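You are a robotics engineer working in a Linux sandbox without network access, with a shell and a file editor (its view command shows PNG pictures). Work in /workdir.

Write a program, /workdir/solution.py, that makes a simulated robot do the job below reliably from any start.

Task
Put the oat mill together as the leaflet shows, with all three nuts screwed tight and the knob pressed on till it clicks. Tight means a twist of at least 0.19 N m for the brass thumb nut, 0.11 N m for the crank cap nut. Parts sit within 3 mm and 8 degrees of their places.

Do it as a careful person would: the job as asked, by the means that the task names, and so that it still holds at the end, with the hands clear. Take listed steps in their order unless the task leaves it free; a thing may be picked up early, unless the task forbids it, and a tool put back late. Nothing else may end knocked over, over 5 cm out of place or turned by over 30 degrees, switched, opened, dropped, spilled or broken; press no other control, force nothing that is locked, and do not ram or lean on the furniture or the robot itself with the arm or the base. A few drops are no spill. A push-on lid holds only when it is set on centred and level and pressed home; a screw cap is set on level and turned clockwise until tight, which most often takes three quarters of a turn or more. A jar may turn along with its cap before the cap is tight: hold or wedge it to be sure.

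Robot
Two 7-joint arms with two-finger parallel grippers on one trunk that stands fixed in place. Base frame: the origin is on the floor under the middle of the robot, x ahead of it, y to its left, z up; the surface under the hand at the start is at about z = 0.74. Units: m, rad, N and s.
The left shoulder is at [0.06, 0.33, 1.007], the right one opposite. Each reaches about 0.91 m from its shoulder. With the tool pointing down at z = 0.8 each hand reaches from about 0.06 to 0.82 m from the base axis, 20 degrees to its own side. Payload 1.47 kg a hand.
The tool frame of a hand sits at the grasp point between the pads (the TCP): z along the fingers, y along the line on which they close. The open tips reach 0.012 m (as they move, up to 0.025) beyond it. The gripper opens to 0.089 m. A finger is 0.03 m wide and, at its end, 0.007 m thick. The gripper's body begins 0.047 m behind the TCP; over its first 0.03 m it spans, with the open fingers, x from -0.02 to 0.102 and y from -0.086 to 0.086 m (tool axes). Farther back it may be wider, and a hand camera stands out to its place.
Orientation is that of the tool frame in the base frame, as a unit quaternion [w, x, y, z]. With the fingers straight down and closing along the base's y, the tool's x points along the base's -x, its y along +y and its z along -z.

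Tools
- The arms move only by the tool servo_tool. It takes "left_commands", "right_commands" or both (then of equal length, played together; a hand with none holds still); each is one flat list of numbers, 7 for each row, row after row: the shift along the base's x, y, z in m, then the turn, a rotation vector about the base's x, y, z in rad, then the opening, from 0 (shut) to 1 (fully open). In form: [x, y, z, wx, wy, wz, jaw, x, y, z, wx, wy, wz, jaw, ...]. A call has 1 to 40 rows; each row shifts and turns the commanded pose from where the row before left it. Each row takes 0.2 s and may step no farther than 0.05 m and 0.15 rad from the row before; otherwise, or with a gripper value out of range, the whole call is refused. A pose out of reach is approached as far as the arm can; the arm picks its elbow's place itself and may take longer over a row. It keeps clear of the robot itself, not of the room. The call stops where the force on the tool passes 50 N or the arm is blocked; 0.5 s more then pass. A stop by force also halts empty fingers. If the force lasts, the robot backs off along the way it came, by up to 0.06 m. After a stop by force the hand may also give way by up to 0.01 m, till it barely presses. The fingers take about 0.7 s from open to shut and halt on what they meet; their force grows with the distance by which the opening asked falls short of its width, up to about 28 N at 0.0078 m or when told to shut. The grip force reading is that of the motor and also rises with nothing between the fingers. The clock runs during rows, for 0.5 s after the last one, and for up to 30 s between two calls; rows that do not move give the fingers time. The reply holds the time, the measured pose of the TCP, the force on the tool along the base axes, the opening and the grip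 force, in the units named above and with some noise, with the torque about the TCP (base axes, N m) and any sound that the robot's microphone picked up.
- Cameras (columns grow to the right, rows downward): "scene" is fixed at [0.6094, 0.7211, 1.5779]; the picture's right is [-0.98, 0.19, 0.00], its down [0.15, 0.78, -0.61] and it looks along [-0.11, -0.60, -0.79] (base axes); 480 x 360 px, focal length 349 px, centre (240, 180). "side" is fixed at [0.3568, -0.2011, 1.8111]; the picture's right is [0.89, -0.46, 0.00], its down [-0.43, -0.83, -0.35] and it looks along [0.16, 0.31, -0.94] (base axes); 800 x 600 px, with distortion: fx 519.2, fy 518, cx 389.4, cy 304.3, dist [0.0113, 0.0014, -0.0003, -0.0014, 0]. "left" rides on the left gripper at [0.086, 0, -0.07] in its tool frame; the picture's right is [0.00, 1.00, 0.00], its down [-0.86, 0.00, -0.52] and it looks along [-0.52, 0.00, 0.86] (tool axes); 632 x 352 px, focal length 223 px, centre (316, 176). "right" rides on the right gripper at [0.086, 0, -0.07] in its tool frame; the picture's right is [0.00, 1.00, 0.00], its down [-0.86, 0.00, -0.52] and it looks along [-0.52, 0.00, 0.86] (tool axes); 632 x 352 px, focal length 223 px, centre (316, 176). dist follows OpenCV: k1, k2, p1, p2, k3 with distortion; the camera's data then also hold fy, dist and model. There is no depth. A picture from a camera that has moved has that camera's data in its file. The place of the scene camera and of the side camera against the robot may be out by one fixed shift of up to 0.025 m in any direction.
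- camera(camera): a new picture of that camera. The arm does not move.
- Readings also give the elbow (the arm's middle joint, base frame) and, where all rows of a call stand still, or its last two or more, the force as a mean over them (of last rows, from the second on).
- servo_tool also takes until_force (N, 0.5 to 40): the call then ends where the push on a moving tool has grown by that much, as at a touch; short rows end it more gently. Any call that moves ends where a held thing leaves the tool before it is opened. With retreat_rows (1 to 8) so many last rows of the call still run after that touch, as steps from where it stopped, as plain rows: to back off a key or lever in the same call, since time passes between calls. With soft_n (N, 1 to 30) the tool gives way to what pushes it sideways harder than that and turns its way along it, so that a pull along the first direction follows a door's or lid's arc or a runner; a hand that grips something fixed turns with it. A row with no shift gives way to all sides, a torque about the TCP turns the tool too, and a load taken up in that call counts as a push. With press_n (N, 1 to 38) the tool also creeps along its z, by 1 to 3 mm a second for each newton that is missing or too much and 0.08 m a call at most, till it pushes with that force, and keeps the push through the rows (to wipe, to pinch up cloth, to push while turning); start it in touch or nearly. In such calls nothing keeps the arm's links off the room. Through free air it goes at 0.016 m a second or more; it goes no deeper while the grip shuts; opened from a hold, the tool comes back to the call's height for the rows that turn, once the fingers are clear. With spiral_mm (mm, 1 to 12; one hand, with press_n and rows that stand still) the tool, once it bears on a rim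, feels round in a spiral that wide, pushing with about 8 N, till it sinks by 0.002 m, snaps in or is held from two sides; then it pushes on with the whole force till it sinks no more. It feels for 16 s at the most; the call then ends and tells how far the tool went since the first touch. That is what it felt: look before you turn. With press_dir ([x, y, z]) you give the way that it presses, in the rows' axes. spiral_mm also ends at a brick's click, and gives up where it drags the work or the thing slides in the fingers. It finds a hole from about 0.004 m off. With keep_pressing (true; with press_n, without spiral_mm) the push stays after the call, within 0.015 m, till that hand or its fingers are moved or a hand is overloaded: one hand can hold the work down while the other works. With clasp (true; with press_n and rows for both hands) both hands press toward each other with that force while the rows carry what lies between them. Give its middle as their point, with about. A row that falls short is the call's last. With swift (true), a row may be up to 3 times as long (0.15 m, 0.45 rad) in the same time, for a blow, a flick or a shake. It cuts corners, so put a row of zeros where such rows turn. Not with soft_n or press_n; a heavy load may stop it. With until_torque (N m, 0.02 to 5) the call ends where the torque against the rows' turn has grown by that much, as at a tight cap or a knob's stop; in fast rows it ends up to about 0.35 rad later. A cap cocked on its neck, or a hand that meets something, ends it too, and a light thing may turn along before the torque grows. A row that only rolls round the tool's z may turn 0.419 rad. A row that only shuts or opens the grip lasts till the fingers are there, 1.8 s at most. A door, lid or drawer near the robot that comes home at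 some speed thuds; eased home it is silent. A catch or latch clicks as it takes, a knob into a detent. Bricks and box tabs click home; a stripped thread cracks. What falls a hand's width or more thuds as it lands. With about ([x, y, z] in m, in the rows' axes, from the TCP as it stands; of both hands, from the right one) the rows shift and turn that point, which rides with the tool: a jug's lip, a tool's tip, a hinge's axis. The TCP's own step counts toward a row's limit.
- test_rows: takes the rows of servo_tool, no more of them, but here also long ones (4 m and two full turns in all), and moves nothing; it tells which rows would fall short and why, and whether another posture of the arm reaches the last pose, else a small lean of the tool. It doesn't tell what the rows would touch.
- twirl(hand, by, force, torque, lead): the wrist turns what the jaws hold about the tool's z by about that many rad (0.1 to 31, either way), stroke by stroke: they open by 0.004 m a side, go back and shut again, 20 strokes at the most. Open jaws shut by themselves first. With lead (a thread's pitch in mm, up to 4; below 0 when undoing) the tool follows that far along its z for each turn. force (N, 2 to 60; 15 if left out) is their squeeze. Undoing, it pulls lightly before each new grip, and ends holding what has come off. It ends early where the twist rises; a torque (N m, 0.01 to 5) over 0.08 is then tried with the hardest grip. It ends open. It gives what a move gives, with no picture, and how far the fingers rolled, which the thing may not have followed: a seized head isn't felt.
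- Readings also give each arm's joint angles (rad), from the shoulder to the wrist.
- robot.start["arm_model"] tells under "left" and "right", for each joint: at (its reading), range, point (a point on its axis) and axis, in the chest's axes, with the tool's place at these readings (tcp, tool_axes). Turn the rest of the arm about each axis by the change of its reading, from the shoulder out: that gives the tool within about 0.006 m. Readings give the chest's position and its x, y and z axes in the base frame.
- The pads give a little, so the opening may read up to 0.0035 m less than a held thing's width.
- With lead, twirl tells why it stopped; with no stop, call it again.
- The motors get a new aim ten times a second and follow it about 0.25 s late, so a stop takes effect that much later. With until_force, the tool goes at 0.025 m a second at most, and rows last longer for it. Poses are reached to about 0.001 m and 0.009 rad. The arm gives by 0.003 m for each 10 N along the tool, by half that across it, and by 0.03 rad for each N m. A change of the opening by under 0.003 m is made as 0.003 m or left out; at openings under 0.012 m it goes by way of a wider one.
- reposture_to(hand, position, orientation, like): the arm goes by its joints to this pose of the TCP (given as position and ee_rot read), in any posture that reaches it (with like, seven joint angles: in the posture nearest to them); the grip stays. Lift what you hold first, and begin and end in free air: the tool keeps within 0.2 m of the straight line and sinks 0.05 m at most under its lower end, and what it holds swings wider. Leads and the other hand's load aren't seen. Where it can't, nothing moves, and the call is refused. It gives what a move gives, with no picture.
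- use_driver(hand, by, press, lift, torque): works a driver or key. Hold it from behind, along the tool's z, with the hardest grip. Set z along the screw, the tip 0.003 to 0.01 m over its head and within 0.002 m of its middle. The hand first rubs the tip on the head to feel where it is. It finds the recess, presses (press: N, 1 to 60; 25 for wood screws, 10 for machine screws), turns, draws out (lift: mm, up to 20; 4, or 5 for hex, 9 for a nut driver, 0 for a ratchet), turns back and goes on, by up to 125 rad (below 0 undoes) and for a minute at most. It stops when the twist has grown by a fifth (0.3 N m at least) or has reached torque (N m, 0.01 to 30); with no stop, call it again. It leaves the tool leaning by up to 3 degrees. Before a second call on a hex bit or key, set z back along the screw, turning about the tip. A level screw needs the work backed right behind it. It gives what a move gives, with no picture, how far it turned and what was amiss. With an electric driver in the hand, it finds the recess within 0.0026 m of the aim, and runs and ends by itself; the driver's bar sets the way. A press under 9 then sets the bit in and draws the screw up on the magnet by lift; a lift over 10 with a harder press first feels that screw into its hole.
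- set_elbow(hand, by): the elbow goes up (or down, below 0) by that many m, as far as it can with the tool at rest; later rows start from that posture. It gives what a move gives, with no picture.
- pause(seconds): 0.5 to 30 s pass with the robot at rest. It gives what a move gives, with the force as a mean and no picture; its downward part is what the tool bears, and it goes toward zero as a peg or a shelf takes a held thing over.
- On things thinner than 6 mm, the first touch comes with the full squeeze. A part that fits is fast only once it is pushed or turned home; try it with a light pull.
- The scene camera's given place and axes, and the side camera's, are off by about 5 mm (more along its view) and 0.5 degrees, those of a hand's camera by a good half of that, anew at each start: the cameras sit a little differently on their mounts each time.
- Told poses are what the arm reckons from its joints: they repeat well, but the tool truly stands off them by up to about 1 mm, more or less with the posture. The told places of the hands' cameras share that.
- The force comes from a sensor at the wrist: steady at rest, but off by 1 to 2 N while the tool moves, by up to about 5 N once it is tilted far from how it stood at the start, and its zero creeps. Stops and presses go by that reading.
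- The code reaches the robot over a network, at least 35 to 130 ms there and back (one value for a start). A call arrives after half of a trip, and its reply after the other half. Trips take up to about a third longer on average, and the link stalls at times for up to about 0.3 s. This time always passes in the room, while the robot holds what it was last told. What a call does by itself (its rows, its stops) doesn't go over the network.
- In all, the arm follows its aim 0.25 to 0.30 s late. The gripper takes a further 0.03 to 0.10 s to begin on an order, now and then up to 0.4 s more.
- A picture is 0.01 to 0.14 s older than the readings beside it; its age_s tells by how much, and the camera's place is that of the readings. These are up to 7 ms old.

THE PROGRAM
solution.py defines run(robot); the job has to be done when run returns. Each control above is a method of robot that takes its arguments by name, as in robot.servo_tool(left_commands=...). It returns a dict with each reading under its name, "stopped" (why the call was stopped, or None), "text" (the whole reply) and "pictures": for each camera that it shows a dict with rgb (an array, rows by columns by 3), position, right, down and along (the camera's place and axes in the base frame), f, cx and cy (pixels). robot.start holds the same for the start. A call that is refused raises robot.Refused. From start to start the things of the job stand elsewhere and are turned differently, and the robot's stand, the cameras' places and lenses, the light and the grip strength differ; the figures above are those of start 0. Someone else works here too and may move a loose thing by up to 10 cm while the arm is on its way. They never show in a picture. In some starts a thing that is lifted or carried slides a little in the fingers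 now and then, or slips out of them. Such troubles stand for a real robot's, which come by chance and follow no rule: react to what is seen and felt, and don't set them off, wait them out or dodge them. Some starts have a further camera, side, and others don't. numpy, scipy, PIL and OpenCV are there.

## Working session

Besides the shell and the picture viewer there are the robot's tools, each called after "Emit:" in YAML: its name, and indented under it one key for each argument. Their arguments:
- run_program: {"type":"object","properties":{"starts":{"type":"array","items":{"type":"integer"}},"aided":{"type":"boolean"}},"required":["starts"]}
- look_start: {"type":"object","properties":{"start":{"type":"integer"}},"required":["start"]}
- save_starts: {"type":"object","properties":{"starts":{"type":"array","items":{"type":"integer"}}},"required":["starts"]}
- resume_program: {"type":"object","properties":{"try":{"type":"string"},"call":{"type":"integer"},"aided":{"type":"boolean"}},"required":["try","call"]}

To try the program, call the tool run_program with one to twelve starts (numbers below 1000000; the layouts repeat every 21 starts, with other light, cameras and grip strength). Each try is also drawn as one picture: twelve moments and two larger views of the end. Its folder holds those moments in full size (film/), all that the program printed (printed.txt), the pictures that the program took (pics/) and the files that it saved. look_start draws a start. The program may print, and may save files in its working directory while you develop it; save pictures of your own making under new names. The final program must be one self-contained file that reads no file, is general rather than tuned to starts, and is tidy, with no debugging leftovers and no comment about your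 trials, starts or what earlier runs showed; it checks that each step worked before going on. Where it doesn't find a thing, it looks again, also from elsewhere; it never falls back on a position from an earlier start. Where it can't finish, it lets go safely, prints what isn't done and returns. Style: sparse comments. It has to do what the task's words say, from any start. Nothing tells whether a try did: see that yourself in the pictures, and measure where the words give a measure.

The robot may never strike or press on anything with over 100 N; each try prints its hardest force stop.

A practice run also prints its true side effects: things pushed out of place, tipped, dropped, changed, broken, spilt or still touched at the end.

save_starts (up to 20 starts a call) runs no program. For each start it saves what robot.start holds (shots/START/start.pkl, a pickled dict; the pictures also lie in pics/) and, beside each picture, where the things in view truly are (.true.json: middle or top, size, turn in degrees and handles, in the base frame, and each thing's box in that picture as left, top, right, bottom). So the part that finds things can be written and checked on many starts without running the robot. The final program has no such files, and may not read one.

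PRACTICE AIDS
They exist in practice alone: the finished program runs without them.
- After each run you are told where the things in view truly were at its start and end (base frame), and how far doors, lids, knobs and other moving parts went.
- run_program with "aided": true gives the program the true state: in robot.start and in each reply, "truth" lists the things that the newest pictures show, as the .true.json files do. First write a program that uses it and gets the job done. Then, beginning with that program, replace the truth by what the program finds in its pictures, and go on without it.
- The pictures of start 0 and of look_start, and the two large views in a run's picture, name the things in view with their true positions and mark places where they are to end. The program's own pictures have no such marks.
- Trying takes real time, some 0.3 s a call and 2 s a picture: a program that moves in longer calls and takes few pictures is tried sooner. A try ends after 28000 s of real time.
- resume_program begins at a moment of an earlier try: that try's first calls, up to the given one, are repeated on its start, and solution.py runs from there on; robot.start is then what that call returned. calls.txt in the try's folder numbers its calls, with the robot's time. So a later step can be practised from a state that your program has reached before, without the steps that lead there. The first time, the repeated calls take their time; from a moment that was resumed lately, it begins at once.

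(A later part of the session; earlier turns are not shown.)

```bash
cd /workdir; cat dev/hook.py dev/d1.py dev/lib.py dev/mkres.py dev/sm dev/lg dev/ed.py dev/fits.py; head -c 600 dev/res.py; ls; ls tries 2>/dev/null | tail -20
```

```text
import pickle,time,traceback,sys
np.set_printoptions(suppress=True,precision=2,linewidth=170)
LOG=open('log.txt','w');VIEWS=[];CALLS=[0]
def log(*a): LOG.write(" ".join(map(str,a))+"\n");LOG.flush()
class Spy:
    def __init__(s,r): s.r=r;s.start=r.start;s.Refused=r.Refused
    def __getattr__(s,n):
        def f(**k):
            CALLS[0]+=1
            r=getattr(s.r,n)(**k)
            if n=='camera': return r
            h=k.get('hand') or ('left' if 'left_commands' in k else 'right')
            rows=np.reshape(k.get(h+'_commands',[]),(-1,7))
            o={a:b for a,b in k.items() if a not in('hand','position','orientation','like',h+'_commands')}
            ex={a:b for a,b in r.items() if not a.startswith(('left_','right_','chest')) and a not in('text','t','pictures','truth','stops so far') and 'joints allow' not in a and not a.startswith('stopped in') and b is not None}
            if 'stopped' in ex: ex['stopped']=ex['stopped'].replace('; the commanded pose is now the measured one','').replace('the force on the tool changed by as much as was asked','touch')
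            more=[l for l in r['text'].split('\n') if l.strip() and l.split(':')[0] not in r]
            log(f"  #{CALLS[0]} {r['t']:.0f}s {h[0]} {n[:5]}",*([len(rows),(rows[:,:3].sum(0)*1e3).round(1)] if len(rows) else []),o or '','->',(np.array(r[h+'_position'])*1e3).round(1),'F',np.round(r.get(h+'_mean force',r[h+'_contact_force']),1),'w%.1f'%(r[h+'_width']*1e3),ex or '',more or '')
            return r
        return f
def spy(cls,name,after=None,before=None):
    g=isinstance(cls,dict);f=cls[name] if g else getattr(cls,name)
    def w(*a,**k):
        if before: before(*a,**k)
        r=f(*a,**k)
        if after: after(r,*a,**k)
        return r
    if g: cls[name]=w
    else: setattr(cls,name,w)
def _look(v,a):
    v.n=len(VIEWS);v.call=CALLS[0];VIEWS.append(dict(v.picture,side=a.side,tag='',width=a.width,tool=a.pose,call=CALLS[0],held=a.held and (a.held.shape.name,a.held.pose)))
spy(Arm,'look',_look)
FITS=[]
def _ref(T,sh,T0,views,*a,**k):
    who=sys._getframe(2).f_code.co_name
    if who in QUIET or not views: return
    d=inv(T0)@T
    log(f'  fit{len(FITS)} {who} {sh.name} v{[v.n for v in views]}',pp(T),'moved',((apply(T,sh.centre)-apply(T0,sh.centre))*1e3).round(1),(rotvec(T@inv(T0))/DEG).round(1),'ag %.2f'%agreement(sh,T,views[-1:],k.get('others',())))
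    im=overlay(views[-1],[(sh,T)],240,k.get('others',()));cv2.putText(im,f'{len(FITS)} {who}',(2,12),0,.45,(255,0,0),1);FITS.append(im)
QUIET=set();REF=refine
spy(globals(),'refine',_ref)
def dump():
    for v in VIEWS: v['rgb']=cv2.imencode('.png',np.uint8(v['rgb']))[1]
    pickle.dump(VIEWS,open('views.pkl','wb'));pickle.dump([cv2.imencode('.jpg',f)[1] for f in FITS],open('fits.pkl','wb'))

QUIET|={'match','find_base','find_board','is_gone'}
print=lambda *a: log('PRINT',*a)
T0=time.process_time()
def _plan(r,*a):
    p,th,pose,site=r;log(f'PLAN {th.shape.name} {pp(pose)} cost {p.cost:.1f}',p.arm and p.arm.side,p.arm and f'pitch {180-lean(p.grasp)/DEG:.0f} w {p.grip.width*1e3:.0f}+{p.spread*1e3:.0f}','VIA '+pp(site.pose) if site else '',f'cpu {time.process_time()-T0:.0f}')
spy(globals(),'plan_fetch',_plan)
def _state(J,st):
    log('STEP',J.done,st.shape.name,'call',CALLS[0]);save_state(J)
def save_state(J):
    class Pk(pickle.Pickler):
        def persistent_id(s,o): return o.name if isinstance(o,Shape) else o.__name__ if any(o is c for c in(Thing,Bench,Camera)) else None
    with open(f'state{CALLS[0]}.pkl','wb') as o: Pk(o).dump((J.bench,J.done,[(a.camera,a.aim,a.jaw,a.held,a.lost) for a in J.arms],J.robot.start['arm_model']))
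spy(Job,'fit',before=_state)
def _gone(r,J,th,views):
    others=J.bench.around(th,.15);sh=th.shape
    vs=[v for v in views if norm(v.eye-th.centre)<.45 and len(v.edges(sh,th.pose,others)[0])>.5*len(sh.edges(apply(inv(th.pose),v.eye))[0])]
    if vs:
        T=REF(sh,th.pose,vs,leeway((1,1,.3),.5),(2,1.5,1),others);log('  GONE' if r else '  here',sh.name,sys._getframe(2).f_code.co_name,[v.n for v in vs],'%.2f %.1f'%(clearness(sh,T,vs,others),norm((T-th.pose)[:3,3])*1e3),f'fit{len(FITS)}' if r else '')
        if r: FITS.append(overlay(vs[-1],[(sh,T)],240,others,half=sh.radius*1.5))
spy(Hands,'is_gone',_gone)
def _found(r,S,shapes): log(f'SEARCH v{S.views[0].n}:{S.views[-1].n+1}',S.focus,[s.name for s in shapes] if len(shapes)<6 else '',*[f'{t.shape.name[:4]} {x:.2f}{np.int32(t.centre*1e3)}' for x,t in r[:3]])
def _acc(S,t):
    if S.focus is not None: log('FOUND',t.shape.name,'%.2f'%S.sightings(t.shape,.5)[0].rating,pp(t.pose))
spy(Search,'accept',before=_acc)
spy(Job,'find_on_mill',lambda r,*a: r and log('ON MILL'))
spy(Search,'find',_found)
spy(Job,'sink',lambda r,J,a,h,e,*x: log(f'  sunk {a.held.shape.name} {J.height(a.load):.1f} for {h}'))
spy(Hands,'check_load',lambda r,J,a,*x: r and log(f'  SLID {a.held.shape.name} {r*1e3:.0f}'))
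spy(globals(),'probes',lambda r,k: log('  PROBING'))
_run=run
def run(robot):
    try: _run(Spy(robot))
    except Exception: log(traceback.format_exc())
    log('END cpu',time.process_time()-T0,'calls',CALLS[0]);dump()
from common import *
import time
exec(compile(''.join(open(f).read() for f in sorted(glob.glob('/workdir/src/*.py'))),'solution','exec'))
exec(open('/workdir/dev/draw.py').read())
NAMES={'flour cup':CUP,'flour sieve':SIEVE,'spacer post':POST,'burr deck':DECK,'mill axle':AXLE,'cone burr':CONE,'ring burr':RING,'mill hopper':HOPPER,'mill bridge':BRIDGE,'mill crank':CRANK,'brass thumb nut':NUT,'crank cap nut':CAP,'knob':KNOB}
def mkviews(V):
    C={h:Camera() for h in('left','right')}
    for v in V: C[v['side']].mounts.append(inv(v['tool'])@told_pose(v))
    out=[]
    for v in V:
        w=View(v,C[v['side']],v['width']);w.tag=v['tag'];w.side=v['side'];out.append(w)
    return out,C
def rundir(run,s=None): return glob.glob(f'/workdir/runs/{run:03d}_start{"*" if s is None else s}')[0]
SHAPES={sh.name:sh for sh in [*NAMES.values(),BASE]}
def runviews(run,s=None,cal=None):
    V=pickle.load(open(rundir(run,s)+'/views.pkl','rb'))
    for v in V:
        if v['rgb'].ndim<3: v['rgb']=cv2.imdecode(v['rgb'],1)
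    W,C=mkviews(V)
    for v,w in zip(V,W):
        if v.get('held'): w.load=[Thing(SHAPES[v['held'][0]],v['tool']@v['held'][1])]
        if 'error' in v: C[v['side']].error=v['error']
    for i,w in enumerate(W): w.n=i
    for h,x in (cal or {}).items(): x=np.array(x);C[h].error=frame(x[:3]*MM,rot(x[3:]*DEG))
    return W,C
def vplane(v,O,U,W,ur,vr,s=6,step=5):
    Pp=v.pose;return plane(dict(v.picture,position=Pp[:3,3],right=Pp[:3,0],down=Pp[:3,1],along=Pp[:3,2]),O,U,W,ur,vr,s,step)
def survey(s,run=18):
    CAL=pickle.load(open(f'/workdir/dev/cal{run}.pkl','rb'));V,C=runviews(run,s,{h:CAL[s,h] for h in('left','right')})
    return V[:15]+V[19:36]+V[40:],CAL[s]
def pmap(f,xs):
    import multiprocessing as mp
    cv2.setNumThreads(1)
    with mp.get_context('fork').Pool(2) as p: return p.map(f,xs,1)
def bench(s,run=18):
    f=f'/workdir/dev/cache_b{run}_{s}.pkl';A={sh.name:sh for sh in globals().values() if isinstance(sh,Shape)}
    class Pk(pickle.Pickler):
        def persistent_id(s,o): return o.name if isinstance(o,Shape) else None
    class Un(pickle.Unpickler):
        def persistent_load(s,n): return A[n]
    if not os.path.exists(f):
        V,cloud=survey(s,run)
        with open(f,'wb') as o: Pk(o).dump(Bench(V,cloud,spot_base(start(s)['pictures'].values())))
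    return Un(open(f,'rb')).load()
def loadstate(run,s,call):
    A={sh.name:sh for sh in globals().values() if isinstance(sh,Shape)};A.update(Thing=Thing,Bench=Bench,Camera=Camera)
    class Un(pickle.Unpickler):
        def persistent_load(s,n): return A[n]
    class Rob: pass
    b,done,arms,model=Un(open(f'{rundir(run,s)}/state{call}.pkl','rb')).load()
    r=Rob();r.start=start(s%21);J=Job(r);J.bench,J.done=b,done
    for a,x in zip(J.arms,arms):
        a.camera,a.aim,a.jaw,a.held,a.lost=x;a.pose=a.aim;a.width=a.jaw
        if a.held: a.grip=a.held.shape.grip;a.width=a.grip.width
    return J
def stateviews(run,s,J):
    V,C=runviews(run,s)
    for a in J.arms: C[a.side].error=a.camera.error;C[a.side].table_shade=a.camera.table_shade
    return V
import sys,base64,zlib
r,s,c=map(int,sys.argv[1:4])
b=base64.b64encode(zlib.compress(open(f'/workdir/runs/{r:03d}_start{s}/state{c}.pkl','rb').read())).decode()
open('/workdir/dev/res.py','w').write(f'''
import base64,zlib,io
STATE="{b}"
CALLS[0]={c}
_init=Job.__init__
def _resume(J,robot):
    A={{sh.name:sh for sh in globals().values() if isinstance(sh,Shape)}};A.update(Thing=Thing,Bench=Bench,Camera=Camera)
    class Un(pickle.Unpickler):
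        def persistent_load(s,n): return A[n]
    b,done,arms,model=Un(io.BytesIO(zlib.decompress(base64.b64decode(STATE)))).load()
    robot.start=dict(robot.start,arm_model=model);robot.start.setdefault("chest position",[0,0,1.0071]);_init(J,robot);J.bench,J.done=b,done
    for a,x in zip(J.arms,arms):
        a.camera,a.aim,a.jaw,a.held,a.lost=x
        if a.held: a.grip=a.held.shape.grip
Job.__init__=_resume
Job.survey=lambda J: None
''')
#!/usr/bin/env python3
# sm RUN [starts]: one short summary per try
import sys,glob,re
r=int(sys.argv[1])
for d in sorted(glob.glob(f'/workdir/runs/{r:03d}_start*'),key=lambda d:int(d.split('start')[1])):
    s=int(d.split('start')[1])
    if sys.argv[2:] and str(s) not in sys.argv[2:]: continue
    o=[];n=0;step='';L=open(d+'/log.txt').read().split('\n')
    for i,l in enumerate(L):
        m=re.match(r'  #(\d+)',l)
        if m: n=int(m[1])
        if l.startswith('STEP'): step=l.split()[1]
        if l.startswith('PRINT'): o.append(f'[{step}#{n} '+l[6:].replace('Trying again: ','').split('. Not done')[0].replace('the ','')+']')
        if 'PROBING' in l: o.append(f'probe{step}#{n}')
        if 'SLID' in l: o.append(f'slid{step}:{l.split()[-1]}')
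        if 'VIA' in l: o.append(f'via{step}#{n}')
        if l.startswith('FOUND'): o.append('found-'+re.sub(r' \[.*lean (\d+).*',r'/\1°',l[6:]).replace(' ','_'))
        if l.startswith('ON MILL'): o.append('onmill')
        if l.startswith('Traceback'): o.append('CRASH '+' | '.join(x.strip() for x in L[-8:-2] if not x.strip().startswith(('~','^'))))
        if l.startswith('END'): o.append('cpu%.0f'%float(l.split()[2]))
    print(f'{s}({s%21}):',' '.join(o)[:900])
#!/usr/bin/env python3
# lg RUN START FROMCALL TOCALL [width]: log lines between two call numbers (at most 45 lines)
import sys,glob,re
r,s,a,b=map(int,sys.argv[1:5]);w=int(sys.argv[5]) if len(sys.argv)>5 else 150;n=0;out=[]
for l in open(f'/workdir/runs/{r:03d}_start{s}/log.txt'):
    m=re.match(r'  #(\d+)',l)
    if m: n=int(m[1])
    if a<=n<=b and not l.startswith('  here'): out.append(re.sub(r' +',' ',l.rstrip()).replace("{'until_force': ","uf").replace("{'stopped': \"stopped in ","").replace("; the commanded pose now lies on the row's line, as far along as the tool got","")[:w])
print('\n'.join(out[:45]))
def sub(p,*prs):
    import glob
    p=glob.glob('/workdir/src/'+p+'*')[0] if p[0].isdigit() else p
    s=open(p).read()
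    for a,b in zip(prs[::2],prs[1::2]):
        assert a in s,(p,a); s=s.replace(a,b)
    open(p,'w').write(s)
def cut(p,a,b,new):
    import glob
    p=glob.glob('/workdir/src/'+p+'*')[0];s=open(p).read();i=s.index(a);j=s.index(b,i) if b else len(s);open(p,'w').write(s[:i]+new+s[j:])
import sys
from common import *
d=glob.glob(f'/workdir/runs/{int(sys.argv[1]):03d}_start{sys.argv[2]}')[0]
F=pickle.load(open(d+'/fits.pkl','rb'));ix=eval('np.r_['+sys.argv[3]+']') if len(sys.argv)>3 else range(len(F))
save('a',grid([cv2.imdecode(F[i],1) for i in ix],min(8,len(ix))))

import base64,zlib,io
STATE="eJy83Hk8llvbMH5jSqYilDJUlIqUIZUsqSiNJFORmSJzhgYZKkMyk4iETFFIMi/zPM/zPJMkolR+x7r3vp/3eZ73cz/7fu7783v9sT97f619Xetc57HWOtZxXi4nmqATrBR/+9ntRStrYKZnHKgo6Bx4P3C3F42ujrVBoBetsvENM6P/UFprYx0Lg0BjakUvGgtz0oDd7PYtCwfh63rmVgbCt26b2tzQsbLScQj0YrhuZaBnbmZtY3VbzyYwAF7qby0DvejM9P9oEhB4luJR4AlK3UC3QKXA3Wcpz9KcpXkcaMzgRatv4wBvA/8TlaFkoIf7H7+n9qKUCrxw4YLCKvz87R9nKWwCdT1OOPl0upbuuaqDdq6nEVtZ/Yz63+0VfCQqiuylVkp8JUYQi1a2KDhOURlcrw7t1tZa53+UF8XRiCF06MNbzLHu1DoeJVF86WezDKOgKB4yympchdexEeC9/nN5HFH8jz9zKBC6cVvXi1bXXMdKP9CY5s/hMqYz3qZovNZ4vTETuVJjlv96nZzQ849lzp/5j8qgIcOjeeQdZVXmFO1tmRDfBiNOTES.md
__pycache__
dev
mk.sh
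pics
runs
shots
solution.py
src
start0
v
```

```bash
cd /workdir; dev/sm 24; grep -n "^STEP" runs/024_start30/log.txt | awk '{printf "%s %s %s; ", $2,$3,$NF}'; ls runs/024_start30 | head -40 | tr '\n' ' '; cat runs/024_start30/printed.txt | head -20
```

```text
22(1): found-knob_1.09/83° slid2:2 slid3:1 probe4#236 slid4:2 probe4#265 probe4#279 probe6#404 probe6#430 slid6:1 probe6#480 probe6#542 probe6#553 probe6#564 probe6#569 probe6#577 [6#681 cone burr does not go in.] slid6:1 slid7:4 [7#737 ring burr slid in fingers.] found-ring_burr_1.19/0° slid7:4 [7#772 ring burr slid in fingers.] found-ring_burr_1.19/0° slid7:4 [7#808 ring burr slid in fingers.] found-ring_burr_1.18/0° slid7:4 [7#843 ring burr slid in fingers.] found-ring_burr_1.19/0° slid7:4 [7#878 ring burr slid in fingers.] found-ring_burr_1.19/0° slid7:4 [7#913 Stopped: ring burr slid in fingers] cpu154
30(9): found-knob_1.20/85° [0#115 flour cup slipped out of fingers.] found-flour_cup_1.31/0° slid1:1 probe3#236 probe4#271 probe6#346 probe6#372 probe6#395 probe6#427 probe6#438 probe6#443 probe6#451 probe7#495 probe9#559 probe10#593 slid11:3 probe11#640 probe13#709 [13#819 thumb nut does not go in.] probe14#890 [15#974 fingers missed crank's pin.] [15#980 fingers missed crank's pin.] [15#985 fingers missed crank's pin.] [15#991 fingers missed crank's pin.] [15#996 fingers missed crank's pin.] [15#1001 Stopped: fingers missed crank's pin] cpu182
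31(10): found-knob_1.21/85° probe3#203 probe3#208 slid6:2 probe6#298 probe6#324 probe6#431 probe6#441 slid6:1 probe6#449 slid6:2 probe6#480 slid6:1 probe6#488 slid6:1 probe6#496 probe6#519 slid6:1 probe6#551 probe6#556 probe6#645 [6#712 cone burr did not stay in its place.] found-cone_burr_1.02/86° found-knob_0.92/85° via6#794 found-cone_burr_1.09/86° [6#833 fingers missed cone burr.] via6#833 found-cone_burr_0.97/87° [6#871 fingers missed cone burr.] via6#871 found-cone_burr_1.01/86° [6#909 fingers missed cone burr.] via6#909 found-cone_burr_1.05/87° [6#947 fingers missed cone burr.] via6#947 found-cone_burr_1.03/87° [6#985 Stopped: fingers missed cone burr] cpu236
0 flour 103; 0 flour 115; 1 flour 156; 2 spacer 185; 3 spacer 213; 4 burr 249; 5 axle 289; 6 cone 321; 7 ring 459; 8 hopper 506; 9 spacer 539; 10 spacer 572; 11 bridge 608; 12 thumb 653; 13 thumb 689; 13 thumb 819; 14 crank 864; 15 cap 941; 15 cap 974; 15 cap 980; 15 cap 985; 15 cap 991; 15 cap 996; calls.txt film film.png fits.pkl log.txt pics printed.txt solution.py state103.pkl state115.pkl state156.pkl state185.pkl state213.pkl state249.pkl state289.pkl state321.pkl state459.pkl state506.pkl state539.pkl state572.pkl state608.pkl state653.pkl state689.pkl state819.pkl state864.pkl state941.pkl state974.pkl state980.pkl state985.pkl state991.pkl state996.pkl views.pkl 
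```

```bash
cd /workdir; cat src/50_bench.py; cat dev/draw.py dev/common.py
```

```text
# The bench and what stands on it

TABLE_HEIGHT = 0.74
MIDDLE_OF_REACH = (0.55, 0)


def lattice(low, high, cell):
    """Level points in rows along x and columns along y."""
    x, y = np.mgrid[low[0]:high[0]:cell, low[1]:high[1]:cell]
    return np.dstack([x, y, 0 * x])


def is_red(rgb):
    r, g, b = np.moveaxis(np.float32(rgb), -1, 0)
    return np.float32((r > 1.45 * g + 5) & (g < 1.25 * b + 5))


def spot_base(pictures):
    """Roughly where the red base stands, or None."""
    points = lattice((0.25, -0.6), (0.95, 0.6), 0.004) + (TABLE_HEIGHT + 0.03) * EZ
    red = sum(is_red(sample(np.uint8(picture["rgb"]), pixels(picture, told_pose(picture), points))) for picture in pictures)
    red = cv2.GaussianBlur(red, (0, 0), 10)
    return points.reshape(-1, 3)[red.argmax()] if red.max() > 0.4 else None


def vote(views, maps, points):
    """Mean at the points of one map for each picture."""
    total = sum(sample(np.float32(np.dstack([values * view.free, view.free])), view.pixels(points)) for view, values in zip(views, maps))
    return total[..., 0] / (total[..., 1] + 0.1)


def largest(mask):
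    labels, count = ndimage.label(ndimage.binary_opening(mask, iterations=2))
    if not count:
        raise Trouble("the bench is not in the pictures")
    return labels == np.bincount(labels.ravel())[1:].argmax() + 1


def find_base(views, near, height):
    points = lattice(near - 0.25, near + 0.25, 0.002) + (height + 19 * MM) * EZ
    red = points[largest(vote(views, [is_red(view.smooth) for view in views], points) > 0.5)]
    along = np.linalg.eigh(np.cov(red.T))[1][:, 2]
    pose = frame(np.r_[red.mean(0)[:2], height], spin(bearing(-along * np.sign(along[1]))))
    return Thing(BASE, refine(BASE, pose, views, leeway((10, 10, 2), (0.01, 0.01, 5))))


def find_board(views, base):
    spots = apply(base.pose, lattice((-0.12, -0.12), (0.12, 0.12), 0.004).reshape(-1, 3))
    _, pose = max(scan(BOARD, spin(np.arange(-6, 7) * DEG) @ base.pose, spots + BOARD.centre, views[::2]), key=lambda entry: entry[0])
    pose = refine(BOARD, pose, views, leeway((5, 5, 0.1), (0.01, 0.01, 1)))
    ways = [[Thing(shape, T @ frame((x * MM, y * MM, 0))) for shape, x, y in FIXTURES] for T in (pose, pose @ spin(np.pi))]
    return Thing(BOARD, pose), max(ways, key=lambda things: sum(agreement(thing.shape, thing.pose, views) for thing in things))


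def find_leaflet(points, table):
    """The leaflet on its stand, from the feature points that lie over the table."""
    slope = np.arctan2(*CARD.box[1, :2])
    ways = heading(np.arange(0, 360, 0.5) * DEG)
    feet = ways @ points.T - (points[:, 2] - table) * np.tan(slope)
    counts = np.array([np.histogram(row, 1000, (-2, 2))[0] for row in feet])
    best, foot = np.unravel_index(ndimage.uniform_filter1d(counts, 2, axis=1).argmax(), counts.shape)
    on_card = abs(feet[best] - (foot * 0.004 - 2)) < 0.004
    if on_card.sum() < 150:
        return []
    back, across = ways[best], np.cross(ways[best], EZ)
    middle = np.median(feet[best, on_card]) * back + np.percentile(points[on_card] @ across, [0.5, 99.5]).mean() * across
    return [Thing(CARD, frame(middle + table * EZ, np.c_[back, EZ, across]))]


class Bench:
    def __init__(self, views, cloud, near):
        counts, levels = np.histogram(cloud[:, 2], 80, (TABLE_HEIGHT - 0.04, TABLE_HEIGHT + 0.04))
        peaks = levels[np.argsort(-counts * (counts == ndimage.maximum_filter1d(counts, 7)))[:3]]
        self.base = max((find_base(views, near, height) for height in peaks), key=lambda base: agreement(BASE, base.pose, views))
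        self.board, self.fixtures = find_board(views, self.base)
        self.table = self.board.pose[2, 3] + BOARD.box[0, 2]
        self.loose, self.fitted = [], []

        local = lattice((-1, -0.5), (1, 0.6), 0.005) + BOARD.box[0, 2] * EZ
        points = apply(self.board.pose, local)
        self.extent = BOARD.box[:, :2] * 1.25
        tints = [self.tints(view) for view in views]
        green = vote(views, [norm(tint[..., ::2]) < 0.06 for tint in tints], points) > 0.5
        floor = vote(views, [tint @ [1, -0.1, -1] for tint in tints], points)
        top = local[largest(green | self.on_board(points, 0.01))]
        self.extent = np.array([top.min(0), top.max(0)])[:, :2]
        self.leaflet = find_leaflet(cloud[self.on_table(cloud) & (cloud[:, 2] > self.table + 0.03)], self.table)
        self.scenery = np.concatenate([apply(self.board.pose, BOARD.creases), *self.walls(local[..., 0], floor)])

    def walls(self, across, floor):
        """A side of the table counts as walled unless the wooden floor shows beyond it."""
        for edge in self.extent[:, 0]:
            beyond = floor[(abs(across - 1.15 * edge) < 0.05) & (floor != 0)]
            if 4 * (beyond > 0.06).sum() <= len(beyond):
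                wall = np.roll(lattice((-0.6, 0), (0.5, 0.6), 0.02), 1, -1).reshape(-1, 3)
                forearm_room = 0.06 * (wall[:, 2:] > 0.25)
                yield apply(self.board.pose, wall + (edge - np.sign(edge) * forearm_room) * EX)

    def tints(self, view):
        """Redness, brightness and blueness of each pixel, as logarithms and against the table round the board."""
        points = apply(self.board.pose, lattice(BOARD.box[0] - 0.1, BOARD.box[1] + 0.1, 0.005))
        at = view.pixels(points[self.on_table(points) & ~self.on_board(points, 0.015)])
        shades = np.log(view.smooth + 8)
        shades[..., ::2] -= shades[..., 1:2]
        table = sample(shades, at)[sample(view.free, at) > 0]
        if len(table) > 500:
            view.camera.table_shade = np.median(table, axis=0)
        return shades - view.camera.table_shade

    def on_table(self, points, rim=0.0):
        local = (points - self.board.pose[:3, 3]) @ self.board.pose[:3, :2]
        return ((local > self.extent[0] - rim) & (local < self.extent[1] + rim)).all(-1)

    def on_board(self, points, rim=0.0):
        local = abs((points - self.board.pose[:3, 3]) @ self.board.pose[:3, :2])
        return (local[..., 0] < BOARD.box[1, 0] + rim) & (local[..., 1] < BOARD.box[1, 1] + rim)

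    def ground(self, points, rim=0.0):
        return self.table - BOARD.box[0, 2] * self.on_board(points, rim)

    def levelled(self, shape, T):
        """The pose set square on the ground, if it is nearly so and nothing can be propping the shape up."""
        if shape in REVERSIBLE and lean(T) > np.pi / 2:
            T = reversed_pose(shape, T)
        flat = turned(T, swing(T[:3, 2], EZ), apply(T, shape.centre))
        foot = apply(flat, shape.creases[shape.creases[:, 2] < MM])
        level = np.median(self.ground(foot))
        if lean(T) > min(12 * DEG, 3 * MM / shape.box[1, 0]) or abs(flat[2, 3] - level) > 3 * MM or shape in (CRANK, AXLE):
            return T
        return shifted(flat, (level - flat[2, 3]) * EZ)

    def is_taken(self, thing):
        """Whether a known part fills much of the same room."""
        for other in self.loose + self.fitted:
            local = apply(inv(other.pose) @ thing.pose, thing.shape.bulk)
            if ((local > other.shape.box[0] - MM) & (local < other.shape.box[1] + MM)).all(1).mean() > 0.35:
                return True
        return False

    def free_spots(self, radius, count):
        """Level places with room round them, as near to the mill as may be."""
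        spots = apply(self.board.pose, lattice(*self.extent, 0.01).reshape(-1, 3))
        level = self.on_board(spots, -radius) | ~self.on_board(spots, radius + 0.02)
        spots = spots[level & self.on_table(spots, -radius - 0.04)]
        spots[:, 2] = self.ground(spots)
        points = self.obstacles()
        room = cKDTree(points[points[:, 2] > self.table + 0.011, :2]).query(spots[:, :2])[0] - radius
        merits = np.minimum(room, 0.05) - 0.12 * norm(spots - apply(self.base.pose, -0.12 * EY)) - (room < 0.012)
        for _ in range(count):
            spot = spots[merits.argmax()]
            merits[norm(spots - spot) < 0.12] -= 0.5
            yield spot

    def things(self, without=None):
        return [thing for thing in (self.base, *self.fixtures, *self.leaflet, *self.fitted, *self.loose) if thing is not without]

    def around(self, thing, distance=0.06):
        return [other for other in self.things(thing) if norm(other.skin - thing.centre).min() < distance + thing.shape.radius]

    def obstacles(self, without=None):
        return np.concatenate([self.scenery] + [thing.skin for thing in self.things(without)])

    def gaps(self, Ts, boxes, points, enough):
        """Clearance of the boxes at each pose; the ground is known well and needs half as much."""
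        corners = apply_all(Ts, box_corners(boxes))
        gaps = np.minimum(2 * (corners[..., 2] - self.ground(corners, MM)).min(1), enough)
        above = gaps > 0
        gaps[above] = np.minimum(gaps[above], box_gaps(Ts[above], boxes, points, enough))
        return gaps
def overlay(view,things,n=300,others=(),half=None,about=None):
    sh,T=things[0]
    X=apply(T,sh.centre) if about is None else about; half=half or sh.radius*1.15
    P=view.pose;a=unit(X-P[:3,3]);r=unit(-P[:3,0]+a*(a@P[:3,0]));d=np.cross(a,r);D=norm(X-P[:3,3])
    g=np.linspace(-half,half,n);U,W=np.meshgrid(g,g)
    im=sample(view.rgb,view.pixels(X+U[...,None]*r+W[...,None]*d),cv2.INTER_CUBIC).copy()
    for k,(sh,T) in enumerate(things):
        q=view.edges(sh,T,others)[0]-P[:3,3]
        for u,v in zip((q@r)/(q@a)*D,(q@d)/(q@a)*D):
            if max(abs(u),abs(v))<half: cv2.circle(im,(int((u/half+1)/2*(n-1)*16),int((v/half+1)/2*(n-1)*16)),9,[(0,255,255),(255,0,255)][min(k,1)],-1,cv2.LINE_AA,4)
    return im
def pp(T): return f'[{T[0,3]*1e3:.1f} {T[1,3]*1e3:.1f} {T[2,3]*1e3:.1f} yaw {bearing(T[:3,0])/DEG:.1f} lean {lean(T)/DEG:.1f}@{bearing(T[:3,2])/DEG:.0f}]'
import os;os.environ["OPENBLAS_NUM_THREADS"]="1"
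import json,pickle,glob,numpy as np,cv2
def truth(s):
    out=[]
    for f in sorted(glob.glob(f'/workdir/shots/{s}/pics/*.true.json')):
        for t in json.load(open(f))['things']:
            c=t.get('centre') or t.get('top')
            if not any(o['name']==t['name'] and (o.get('centre') or o.get('top'))==c for o in out): out.append(t)
    return sorted(out,key=lambda t:t['name'])
def start(s): return pickle.load(open(f'/workdir/shots/{s}/start.pkl','rb'))
def save(name,rgb): cv2.imwrite('/workdir/v/'+name+'.png',np.ascontiguousarray(rgb[...,::-1]) if rgb.ndim==3 else rgb)
def grid(ims,n):
    h=max(i.shape[0] for i in ims); w=max(i.shape[1] for i in ims)
    R=(len(ims)+n-1)//n
    o=np.zeros((R*h,n*w,3),np.uint8)
    for k,i in enumerate(ims):
        if i.ndim==2: i=np.dstack([i]*3)
        o[k//n*h:k//n*h+i.shape[0],k%n*w:k%n*w+i.shape[1]]=i
    return o
def L(run,n): return pickle.load(open(glob.glob(f'/workdir/runs/{run:03d}_*/{n}.pkl')[0],'rb'))
def proj(p,X):
    d=np.asarray(X,float)-p['position']; z=d@p['along']
    return np.stack([p['cx']+p['f']*(d@p['right'])/z,p['cy']+p['f']*(d@p['down'])/z],-1)
def rect(p,X,half=.04,n=400,interp=cv2.INTER_CUBIC):
    """virtual camera looking at X, upright"""
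    X=np.array(X,float); a=X-p['position']; D=np.linalg.norm(a); a/=D
    r=-p['right']+a*(a@p['right']); r/=np.linalg.norm(r); d=np.cross(a,r)
    g=np.linspace(-half,half,n); U,V=np.meshgrid(g,g)
    uv=(proj(p,X+U[...,None]*r+V[...,None]*d)-.5).astype(np.float32)
    return cv2.remap(p['rgb'],uv[...,0],uv[...,1],interp)
def ray(p,u,v):
    d=p['along']+p['right']*(u-p['cx'])/p['f']+p['down']*(v-p['cy'])/p['f']; return p['position'],d/np.linalg.norm(d)
def tri(rs):
    A=sum(np.eye(3)-np.outer(d,d) for o,d in rs); b=sum((np.eye(3)-np.outer(d,d))@o for o,d in rs); return np.linalg.solve(A,b)
def onz(p,u,v,z):
    o,d=ray(p,u,v); return o+d*(z-o[2])/d[2]
np.set_printoptions(suppress=True,precision=4,linewidth=170)
def plane(p,O,U,V,ur,vr,s=5,step=10):
    """rectify onto plane O+u*U+v*V (mm), with a grid"""
    u=np.arange(ur[0]*s,ur[1]*s)/s; v=np.arange(vr[0]*s,vr[1]*s)/s; A,B=np.meshgrid(u,v)
    uv=(proj(p,np.array(O)+1e-3*(A[...,None]*np.array(U)+B[...,None]*np.array(V)))-.5).astype(np.float32)
    im=cv2.remap(p['rgb'],uv[...,0],uv[...,1],cv2.INTER_CUBIC); o=im.copy()
    for a in range(int(np.ceil(ur[0]/step))*step,ur[1],step): x=int((a-ur[0])*s); cv2.line(o,(x,0),(x,9999),(0,200,255),1); cv2.putText(im,str(a),(x+1,10),0,.35,(255,0,0),1)
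    for a in range(int(np.ceil(vr[0]/step))*step,vr[1],step): y=int((a-vr[0])*s); cv2.line(o,(0,y),(9999,y),(0,200,255),1); cv2.putText(im,str(a),(0,y-1),0,.35,(255,0,0),1)
    return cv2.addWeighted(im,.75,o,.25,0)
import os
if os.path.exists("/workdir/v/a.png"): os.remove("/workdir/v/a.png")
```

```bash
cd /workdir; dev/lg 24 30 321 356 190
```

```text
 #322 515s r servo 3 [0. 0. 0.] -> [582.6 -10.1 948.1] F [-0.3 0.1 -1. ] w33.9
 #323 516s r servo 4 [ 0. 0. 67.8] -> [ 582.6 -10.3 1015.8] F [-0.2 -0.1 -0.8] w33.9
 #324 521s r repos -> [ 613.2 -398.3 840.8] F [-0.2 0.1 -1.2] w33.9
 fit47 pick cone burr v[89] [631.5 -367.3 748.9 yaw -129.1 lean 0.0@133] moved [ 0.6 -0.5 0. ] [-0. -0. -0.] ag 0.43
 #326 522s r servo 1 [ 4.7 6.9 -18.1] -> [ 618.7 -392.1 823.2] F [-0.1 0. -1.4] w33.9
 #327 524s r servo 11 [ 8.2 14.8 -36.3] uf6} -> [ 626.3 -376.4 786.5] F [-0.2 0.1 -1. ] w33.9
 fit48 pick cone burr v[89, 90] [631.4 -367.4 748.9 yaw -129.2 lean 0.0@86] moved [-0.2 -0.1 0. ] [-0. 0. -0.] ag 0.36
 #329 526s r servo 3 [0. 0. 0.] -> [ 626.7 -377.1 787.7] F [-0.2 -0.4 0.7] w16.0
 #330 528s r servo 7 [ 0. 0. 30.] -> [ 626.1 -376.8 816.5] F [-0.1 0.2 -1.5] w16.0
 fit49 check_load cone burr v[91] [-6.7 0.0 39.7 yaw -169.0 lean 155.0@-0] moved [0. 0. 0.] [-0. -0. 0.1] ag 0.22
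 #332 531s r servo 11 [ 0. 0. 225.] -> [ 625.9 -376.5 1042.6] F [ 0. 0.1 -1.3] w16.0
 #333 536s r repos -> [ 586.2 -16.9 1036.7] F [ 0. 0.1 -1.2] w16.0
 #334 537s r servo 3 [ 8.6 5.1 -25. ] -> [ 595.2 -11.8 1011.6] F [-0.3 0.1 -1.6] w15.7
 #336 539s r servo 4 [-64.2 3.3 -15. ] -> [530.8 -8.8 995.9] F [-0.2 0.1 -1.2] w15.7
 fit50 check_load cone burr v[93] [-6.6 0.0 39.8 yaw -169.1 lean 155.0@0] moved [0.1 0. 0.1] [ 0. 0. -0.] ag 0.25
 fit51 locate axle v[92, 93] [582.3 -10.3 824.8 yaw -90.1 lean 0.4@11] moved [0.5 0. 0. ] [-0.1 0.4 0. ] ag 0.40
 #338 540s r servo 2 [ 0. 0. 17.] -> [ 530.9 -8.7 1013.4] F [ 0.1 0.3 -1.3] w15.7
 #339 541s r servo 4 [50.2 8.8 0. ] -> [ 580.9 0.8 1013.5] F [-0.3 0.2 -1.2] w15.7
 #340 542s r servo 2 [ 0. 0. -25.] -> [580.6 0.1 988.6] F [-0.3 0.2 -1.1] w15.7
 sunk cone burr 200.9 for 201
 fit52 check_load cone burr v[94] [-6.6 0.1 39.8 yaw -169.1 lean 155.0@0] moved [ 0. 0.1 -0. ] [ 0. 0. -0.] ag 0.25
 fit53 locate axle v[92, 93, 94] [582.5 -10.4 824.8 yaw -90.1 lean 0.4@31] moved [ 0.1 -0. 0. ] [-0.1 -0.1 0. ] ag 0.44
 #342 543s r servo 1 [ 0.1 0.1 -0.1] -> [580.8 0.4 988.8] F [-0.2 0.1 -0.9] w15.7
 #343 547s r servo 16 [ 0. 0. -20.1] uf4} -> [581.7 0.5 969.2] F [-0.3 0.1 -1.4] w15.7
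 sunk cone burr 181.5 for 181
 sunk cone burr 181.5 for 190
 fit54 check_load cone burr v[95] [-6.6 0.1 39.8 yaw -169.0 lean 155.0@0] moved [ 0. -0. 0.] [-0. 0. 0.1] ag 0.24
 fit55 locate axle v[92, 93, 94, 95] [582.8 -10.5 824.8 yaw -90.1 lean 0.3@63] moved [ 0.1 0. -0. ] [-0.1 -0.2 0. ] ag 0.44
 #345 548s r servo 1 [-0.1 0. 0.7] -> [581.7 0.5 969.1] F [-0.3 0.1 -1.4] w15.7
 #346 550s r servo 15 [ 0. 0. -18.4] uf4} -> [581.3 0.7 965.2] F [-0.2 0.3 -0.9] w15.7 row 7 (right hand): touch"}
 fit56 check_load cone burr v[96] [-6.5 0.1 39.8 yaw -169.0 lean 155.0@0] moved [ 0. -0. 0.] [-0. 0. 0.1] ag 0.24
 PROBING
 #348 551s r servo 1 [0. 0. 1.5] -> [581.3 0.7 966.3] F [-0.2 0.2 -1.4] w15.7
 #349 552s r servo 1 [0.8 0. 0. ] uf4} -> [582.1 0.8 966.4] F [-0.2 0.1 -1.6] w15.7
 #350 554s r servo 6 [ 0. 0. -4.7] uf4} -> [582.1 1.2 965.4] F [-0.4 0.2 2.4] w15.7 row 6 (right hand): touch"}
 #351 554s r servo 1 [0. 0. 1.3] -> [582.1 1. 966.2] F [ 0. 0.2 -1.6] w15.7
 #352 555s r servo 1 [-0.4 0.6 0. ] uf4} -> [581.6 1.9 966.3] F [-0.1 0.4 -1.6] w15.7
 #353 557s r servo 6 [ 0. 0. -4.6] uf4} -> [581.8 2.2 965.3] F [-0.3 0. -0.5] w15.7 row 5 (right hand): touch"}
 #354 558s r servo 1 [0. 0. 1.4] -> [581.7 2. 966. ] F [ 0. 0.2 -1.5] w15.7
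 #355 558s r servo 1 [-0.7 0. 0. ] uf4} -> [581.8 2. 966.2] F [-0.1 0.2 -1.6] w15.7
 #356 560s r servo 6 [ 0. 0. -4.5] uf4} -> [581.9 2.4 965.4] F [-0.1 -0.1 -0.5] w15.7 row 5 (right hand): touch"}
```

```bash
cd /workdir; dev/lg 24 30 213 248 190
```

```text
 #214 359s l servo 3 [0. 0. 0.] -> [569. 53.2 855.4] F [ 0.1 0.7 -0.3] w34.4
 #215 361s l servo 7 [ 0. 0. 125.] -> [568.7 52.5 980. ] F [ 0.1 0.6 -0.4] w34.4
 #216 363s l repos -> [ 592.9 73.1 1112.1] F [0.2 0.6 0. ] w34.4
 #217 366s l repos -> [676.2 111.8 907.5] F [ 0.1 0.7 -0.7] w34.4
 #218 367s l servo 4 [ 0. 0. -50.] -> [676.9 111.8 857.4] F [ 0.2 0.5 -0.4] w34.4
 fit24 pick spacer post v[64] [676.1 69.8 748.9 yaw 180.0 lean 0.0@179] moved [-0.7 0.4 -0. ] [-0. -0. -0.] ag 0.78
 #220 368s l servo 1 [ -0.7 -9.6 -17.3] -> [676.3 102.6 840.9] F [ 0.4 0.5 -0.4] w34.4
 #221 371s l servo 11 [ 0. -20. -34.6] uf6} -> [676.5 82.3 805.3] F [ 0.1 0.6 -0.3] w34.4
 fit25 pick spacer post v[64, 65] [676.0 69.9 748.8 yaw -180.0 lean 0.0@-133] moved [-0.1 0. -0. ] [ 0. -0. 0.] ag 0.79
 #223 373s l servo 3 [0. 0. 0.] -> [676.4 82.3 805.4] F [ 0.1 0.5 -0.2] w17.6
 #224 374s l servo 7 [ 0. 0. 30.] -> [676.2 82.7 835.4] F [ 0.2 0.4 -0.7] w17.6
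 fit26 check_load spacer post v[66] [-17.7 0.1 55.0 yaw 90.1 lean 150.1@-0] moved [-0.3 0. -0.2] [-0. -0. 0.] ag 0.53
 #226 377s l servo 9 [ 0. 0. 175.] -> [ 676.1 82.5 1010.5] F [ 0.2 0.5 -0.5] w17.6
 #227 381s l repos -> [569.2 -27.3 993. ] F [ 0.7 0.4 -0.2] w17.6
 #229 382s l servo 5 [-37.2 -66.6 -0. ] -> [531.5 -94. 993.3] F [ 0.3 0.8 -0.4] w17.6
 fit27 check_load spacer post v[68] [-17.7 0.1 55.0 yaw 90.1 lean 150.1@-0] moved [-0.1 0. -0. ] [-0. -0. 0.] ag 0.43
 fit28 locate base v[67, 68] [581.2 -12.1 748.8 yaw -90.3 lean 0.0@105] moved [ 0.2 -0.7 -0. ] [-0. -0. -0.2] ag 0.71
 #231 384s l servo 2 [ 0. 0. 17.] -> [ 531.3 -93.1 1009.9] F [ 0.3 0.7 -0.4] w17.6
 #232 385s l servo 3 [37.2 16. 0. ] -> [ 569.2 -77.5 1010.2] F [ 0.2 0.6 -0.3] w17.6
 #233 386s l servo 3 [ 0. 0. -25.] -> [568.7 -77.5 985.4] F [ 0.3 0.7 -0.4] w17.6
 sunk spacer post 180.1 for 180
 fit29 check_load spacer post v[69] [-17.8 0.3 55.0 yaw 90.3 lean 150.0@-0] moved [-0. 0.2 -0. ] [-0.1 -0. 0.2] ag 0.49
 fit30 locate base v[67, 68, 69] [581.3 -12.2 748.8 yaw -90.2 lean 0.0@108] moved [ 0.1 -0.1 -0. ] [-0. -0. 0.] ag 0.69
 #235 387s l servo 1 [0.2 0. 0.1] -> [568.7 -77.7 985.5] F [ 0.4 0.7 -0.3] w17.6
 #236 390s l servo 21 [ 0. 0. -27.2] uf4} -> [568.9 -77.3 972.1] F [ 0.4 0.9 -0.5] w17.6 row 13 (left hand): touch"}
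 fit31 check_load spacer post v[70] [-17.8 0.3 55.0 yaw 90.3 lean 150.0@-0] moved [0. 0. 0.] [-0. -0. 0.] ag 0.48
 PROBING
 #238 391s l servo 1 [0. 0. 1.5] -> [569. -77.3 973.9] F [ 0.4 0.5 -0.2] w17.6
 #239 392s l servo 1 [0.6 0.6 0. ] uf4} -> [569.1 -77.4 974.4] F [ 0.2 0.8 -0.3] w17.6
 #240 394s l servo 7 [ 0. 0. -5.8] uf4} -> [569.5 -77.2 972.5] F [ 0.4 0.7 -0.3] w17.6 row 5 (left hand): touch"}
 #241 394s l servo 1 [0. 0. 1.1] -> [569.5 -77.3 974. ] F [ 0.7 0.6 -0.3] w17.6
 #242 395s l servo 1 [-0.4 0.6 0. ] uf4} -> [569.1 -76.1 973.6] F [ 0.4 0.7 -0.5] w17.6
 #243 397s l servo 7 [ 0. 0. -5.] uf4} -> [569.1 -76.5 968.7] F [ 0.4 0.7 -0.3] w17.3
 #244 399s l servo 9 [ 0. 0. -10.4] uf4} -> [569.3 -76.8 958.4] F [ 0.5 0.8 -0.3] w17.3
 sunk spacer post 153.0 for 153
 #245 406s l servo 28 [ 0. 0. -125.] uf4} -> [569.2 -76.5 833.5] F [ 0.5 0.7 -0.4] w17.3
 sunk spacer post 28.2 for 28.0
 #246 408s l servo 14 [ 0. 0. -14.2] uf4} -> [569.4 -76.8 825.9] F [0.4 0.6 0.2] w17.3 row 11 (left hand): touch"}
 sunk spacer post 20.6 for 14.0
 #247 410s l servo 3 [0. 0. 0.] -> [569.4 -76.8 825.9] F [ 0.4 0.6 -0.2] w27.2
 #248 411s l servo 5 [ 0. 0. 30.] -> [568.5 -76.4 856.1] F [ 0.4 0.7 -0.3] w27.2
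STEP 4 burr deck call 249
PLAN burr deck [475.1 -10.6 748.9 yaw 90.1 lean 0.0@154] cost 4.4 right pitch 0 w 56+7 cpu 105
```

```bash
cd /workdir; grep -l spiral runs/*/solution.py
```

```text
runs/010_start21/solution.py
runs/011_start21/solution.py
runs/012_start21/solution.py
runs/013_start21/solution.py
runs/014_start21/solution.py
runs/015_start21/solution.py
runs/016_start21/solution.py
runs/017_start21/solution.py
runs/018_start0/solution.py
runs/018_start1/solution.py
runs/018_start10/solution.py
runs/018_start11/solution.py
runs/018_start2/solution.py
runs/018_start3/solution.py
runs/018_start4/solution.py
runs/018_start5/solution.py
runs/018_start6/solution.py
runs/018_start7/solution.py
runs/018_start8/solution.py
runs/018_start9/solution.py
runs/019_start4/solution.py
```

```bash
cd /workdir; dev/lg 24 30 357 400 170
```

```text
 #357 561s r servo 1 [0. 0. 1.3] -> [581.7 2.1 966.2] F [-0.1 -0.1 -1.4] w15.7
 #358 562s r servo 1 [-0.4 -0.6 0. ] uf4} -> [581.7 2.2 966.4] F [-0.2 -0.2 -1.4] w15.7
 #359 563s r servo 6 [ 0. 0. -4.7] uf4} -> [581.6 2.2 965.5] F [-0.2 0.1 -0.6] w15.7 row 5 (right hand): touch"}
 #360 564s r servo 1 [0. 0. 1.2] -> [581.6 2.1 966.2] F [-0.2 0.1 -1.2] w15.7
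 #361 565s r servo 1 [ 0.4 -0.6 0. ] uf4} -> [582.2 1.2 966.2] F [-0.5 0.1 -1.4] w15.7
 #362 566s r servo 6 [ 0. 0. -4.5] uf4} -> [582.2 1.8 965.3] F [-0.4 0.2 -0.4] w15.7 row 5 (right hand): touch"}
 #363 567s r servo 1 [0. 0. 1.4] -> [582.3 1.9 966.2] F [-0.2 0.1 -1.4] w15.7
 #364 568s r servo 1 [ 0.7 -0. 0. ] uf4} -> [583.1 2.4 966.3] F [-0.4 0.2 -1.3] w15.7
 #365 570s r servo 6 [ 0. 0. -4.6] uf4} -> [583. 2.2 965.4] F [-0.5 0.1 -0.7] w15.7 row 5 (right hand): touch"}
 #366 570s r servo 1 [0. 0. 1.3] -> [583.2 2.2 966.2] F [-0.4 0. -1.4] w15.7
 #367 572s r servo 4 [2.1 0.8 0. ] uf4} -> [585.2 2.7 966.3] F [ 0. 0.3 -1.3] w15.7
 #368 573s r servo 6 [ 0. 0. -4.6] uf4} -> [585.3 3. 965.7] F [-0.2 -0. 2.8] w15.7 row 6 (right hand): touch"}
 #369 574s r servo 1 [0. 0. 1.] -> [585.3 3.1 966.4] F [-0.1 0.2 -1.5] w15.7
 #370 576s r servo 8 [-4.9 -0.9 0. ] uf4} -> [580.4 2.9 966.5] F [-0.1 0.4 -1.7] w15.7
 #371 578s r servo 6 [ 0. 0. -4.8] uf4} -> [580.8 2.2 962. ] F [-0.1 0.2 -1.3] w15.7
 #372 581s r servo 10 [ 0. 0. -11.3] uf4} -> [580.3 2.5 952.4] F [-0.9 0. 1.5] w15.7
 fit57 check_load cone burr v[97] [-6.6 0.1 39.8 yaw -168.9 lean 155.0@0] moved [-0. 0. -0.] [-0. 0. 0.] ag 0.22
 PROBING
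 #374 582s r servo 1 [0. 0. 3.3] -> [580.6 2.6 952.9] F [-1. 0. -2.5] w15.7
 #375 583s r servo 1 [2.1 2.5 0. ] uf4} -> [581.3 4.1 952.8] F [-3. -1.4 -1.7] w15.7
 #376 584s r servo 6 [ 0. 0. -3.9] uf4} -> [581.3 4.8 951.6] F [-3.4 -1.2 1.7] w15.7
 #377 585s r servo 1 [0. 0. 3.9] -> [581.4 4.5 952.7] F [-2.4 -0.8 -2.8] w15.7
 #378 586s r servo 1 [-0.4 0.6 0. ] uf4} -> [581.5 4.4 953.1] F [-2.5 -0.8 -2.5] w15.7
 #379 588s r servo 6 [ 0. 0. -4.2] uf4} -> [581.7 4.9 951.8] F [-3.3 -1.2 1.1] w15.7
 #380 589s r servo 1 [0. 0. 4.2] -> [581.8 4.7 952.8] F [-2.3 -0.7 -3. ] w15.7
 #381 589s r servo 1 [-0.7 0. 0. ] uf4} -> [581.1 5.2 954.1] F [-1.3 -0.8 -2.4] w15.7
 #382 591s r servo 7 [ 0. 0. -5.2] uf4} -> [580.7 5.2 951.8] F [-1.5 -0.3 -0.8] w15.7 row 5 (right hand): touch"}
 #383 592s r servo 1 [0. 0. 2.1] -> [581.1 5. 953.2] F [-1.7 -0.4 -2.7] w15.7
 #384 592s r servo 1 [-0.4 -0.6 0. ] uf4} -> [581.1 4.9 954.3] F [-1.4 -0.2 -2.2] w15.7
 #385 594s r servo 7 [ 0. 0. -5.4] uf4} -> [580.7 4.7 951.7] F [-1. 0.1 -0.7] w15.7 row 6 (right hand): touch"}
 #386 595s r servo 1 [0. 0. 2.2] -> [580.6 4.7 953.9] F [-0.3 0.2 -1.5] w15.7
 #387 596s r servo 1 [ 0.4 -0.6 0. ] uf4} -> [582.1 4.2 953.7] F [-0.1 0.1 -1.6] w15.7
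 #388 597s r servo 6 [ 0. 0. -4.8] uf4} -> [581.9 4.1 952.4] F [ 0. -0.1 -2. ] w15.7 row 4 (right hand): touch"}
 #389 598s r servo 1 [0. 0. 1.5] -> [582.2 4.1 954.9] F [ 0. 0.3 -1.3] w15.7
 #390 599s r servo 1 [ 0.7 -0. 0. ] uf4} -> [582.1 4.1 954.4] F [ 0. 0.3 -1.3] w15.7
 #391 601s r servo 7 [ 0. 0. -5.5] uf4} -> [581.8 4.1 951.9] F [-0.4 0.2 -2.3] w15.7 row 6 (right hand): touch"}
 #392 601s r servo 1 [0. 0. 2.] -> [581.8 4.1 955.5] F [ 0.1 0.1 -1.4] w15.7
 #393 603s r servo 4 [2. 1.4 0. ] uf4} -> [583.9 5.4 954.7] F [-0.3 0.3 -1.3] w15.7
 #394 605s r servo 7 [ 0. 0. -5.8] uf4} -> [583.5 5.4 948.5] F [-0.4 0.3 -0.5] w15.7
 sunk cone burr 160.8 for 163
 #395 606s r servo 15 [ 0. 0. -61.8] uf4} -> [583.3 5.4 948.4] F [-0.5 0.1 -1.1] w15.7 row 2 (right hand): touch"}
 fit58 check_load cone burr v[98] [-6.5 0.0 39.8 yaw -169.0 lean 155.1@0] moved [ 0. -0.1 0. ] [ 0. 0. -0.1] ag 0.20
 PROBING
 #397 607s r servo 1 [0. 0. 1.5] -> [583.7 5.2 949.8] F [-0.1 0.3 -1.3] w15.7
 #398 608s r servo 1 [1.4 2.1 0. ] uf4} -> [584.5 6.7 950. ] F [-2.5 -1.2 -1. ] w15.7
```

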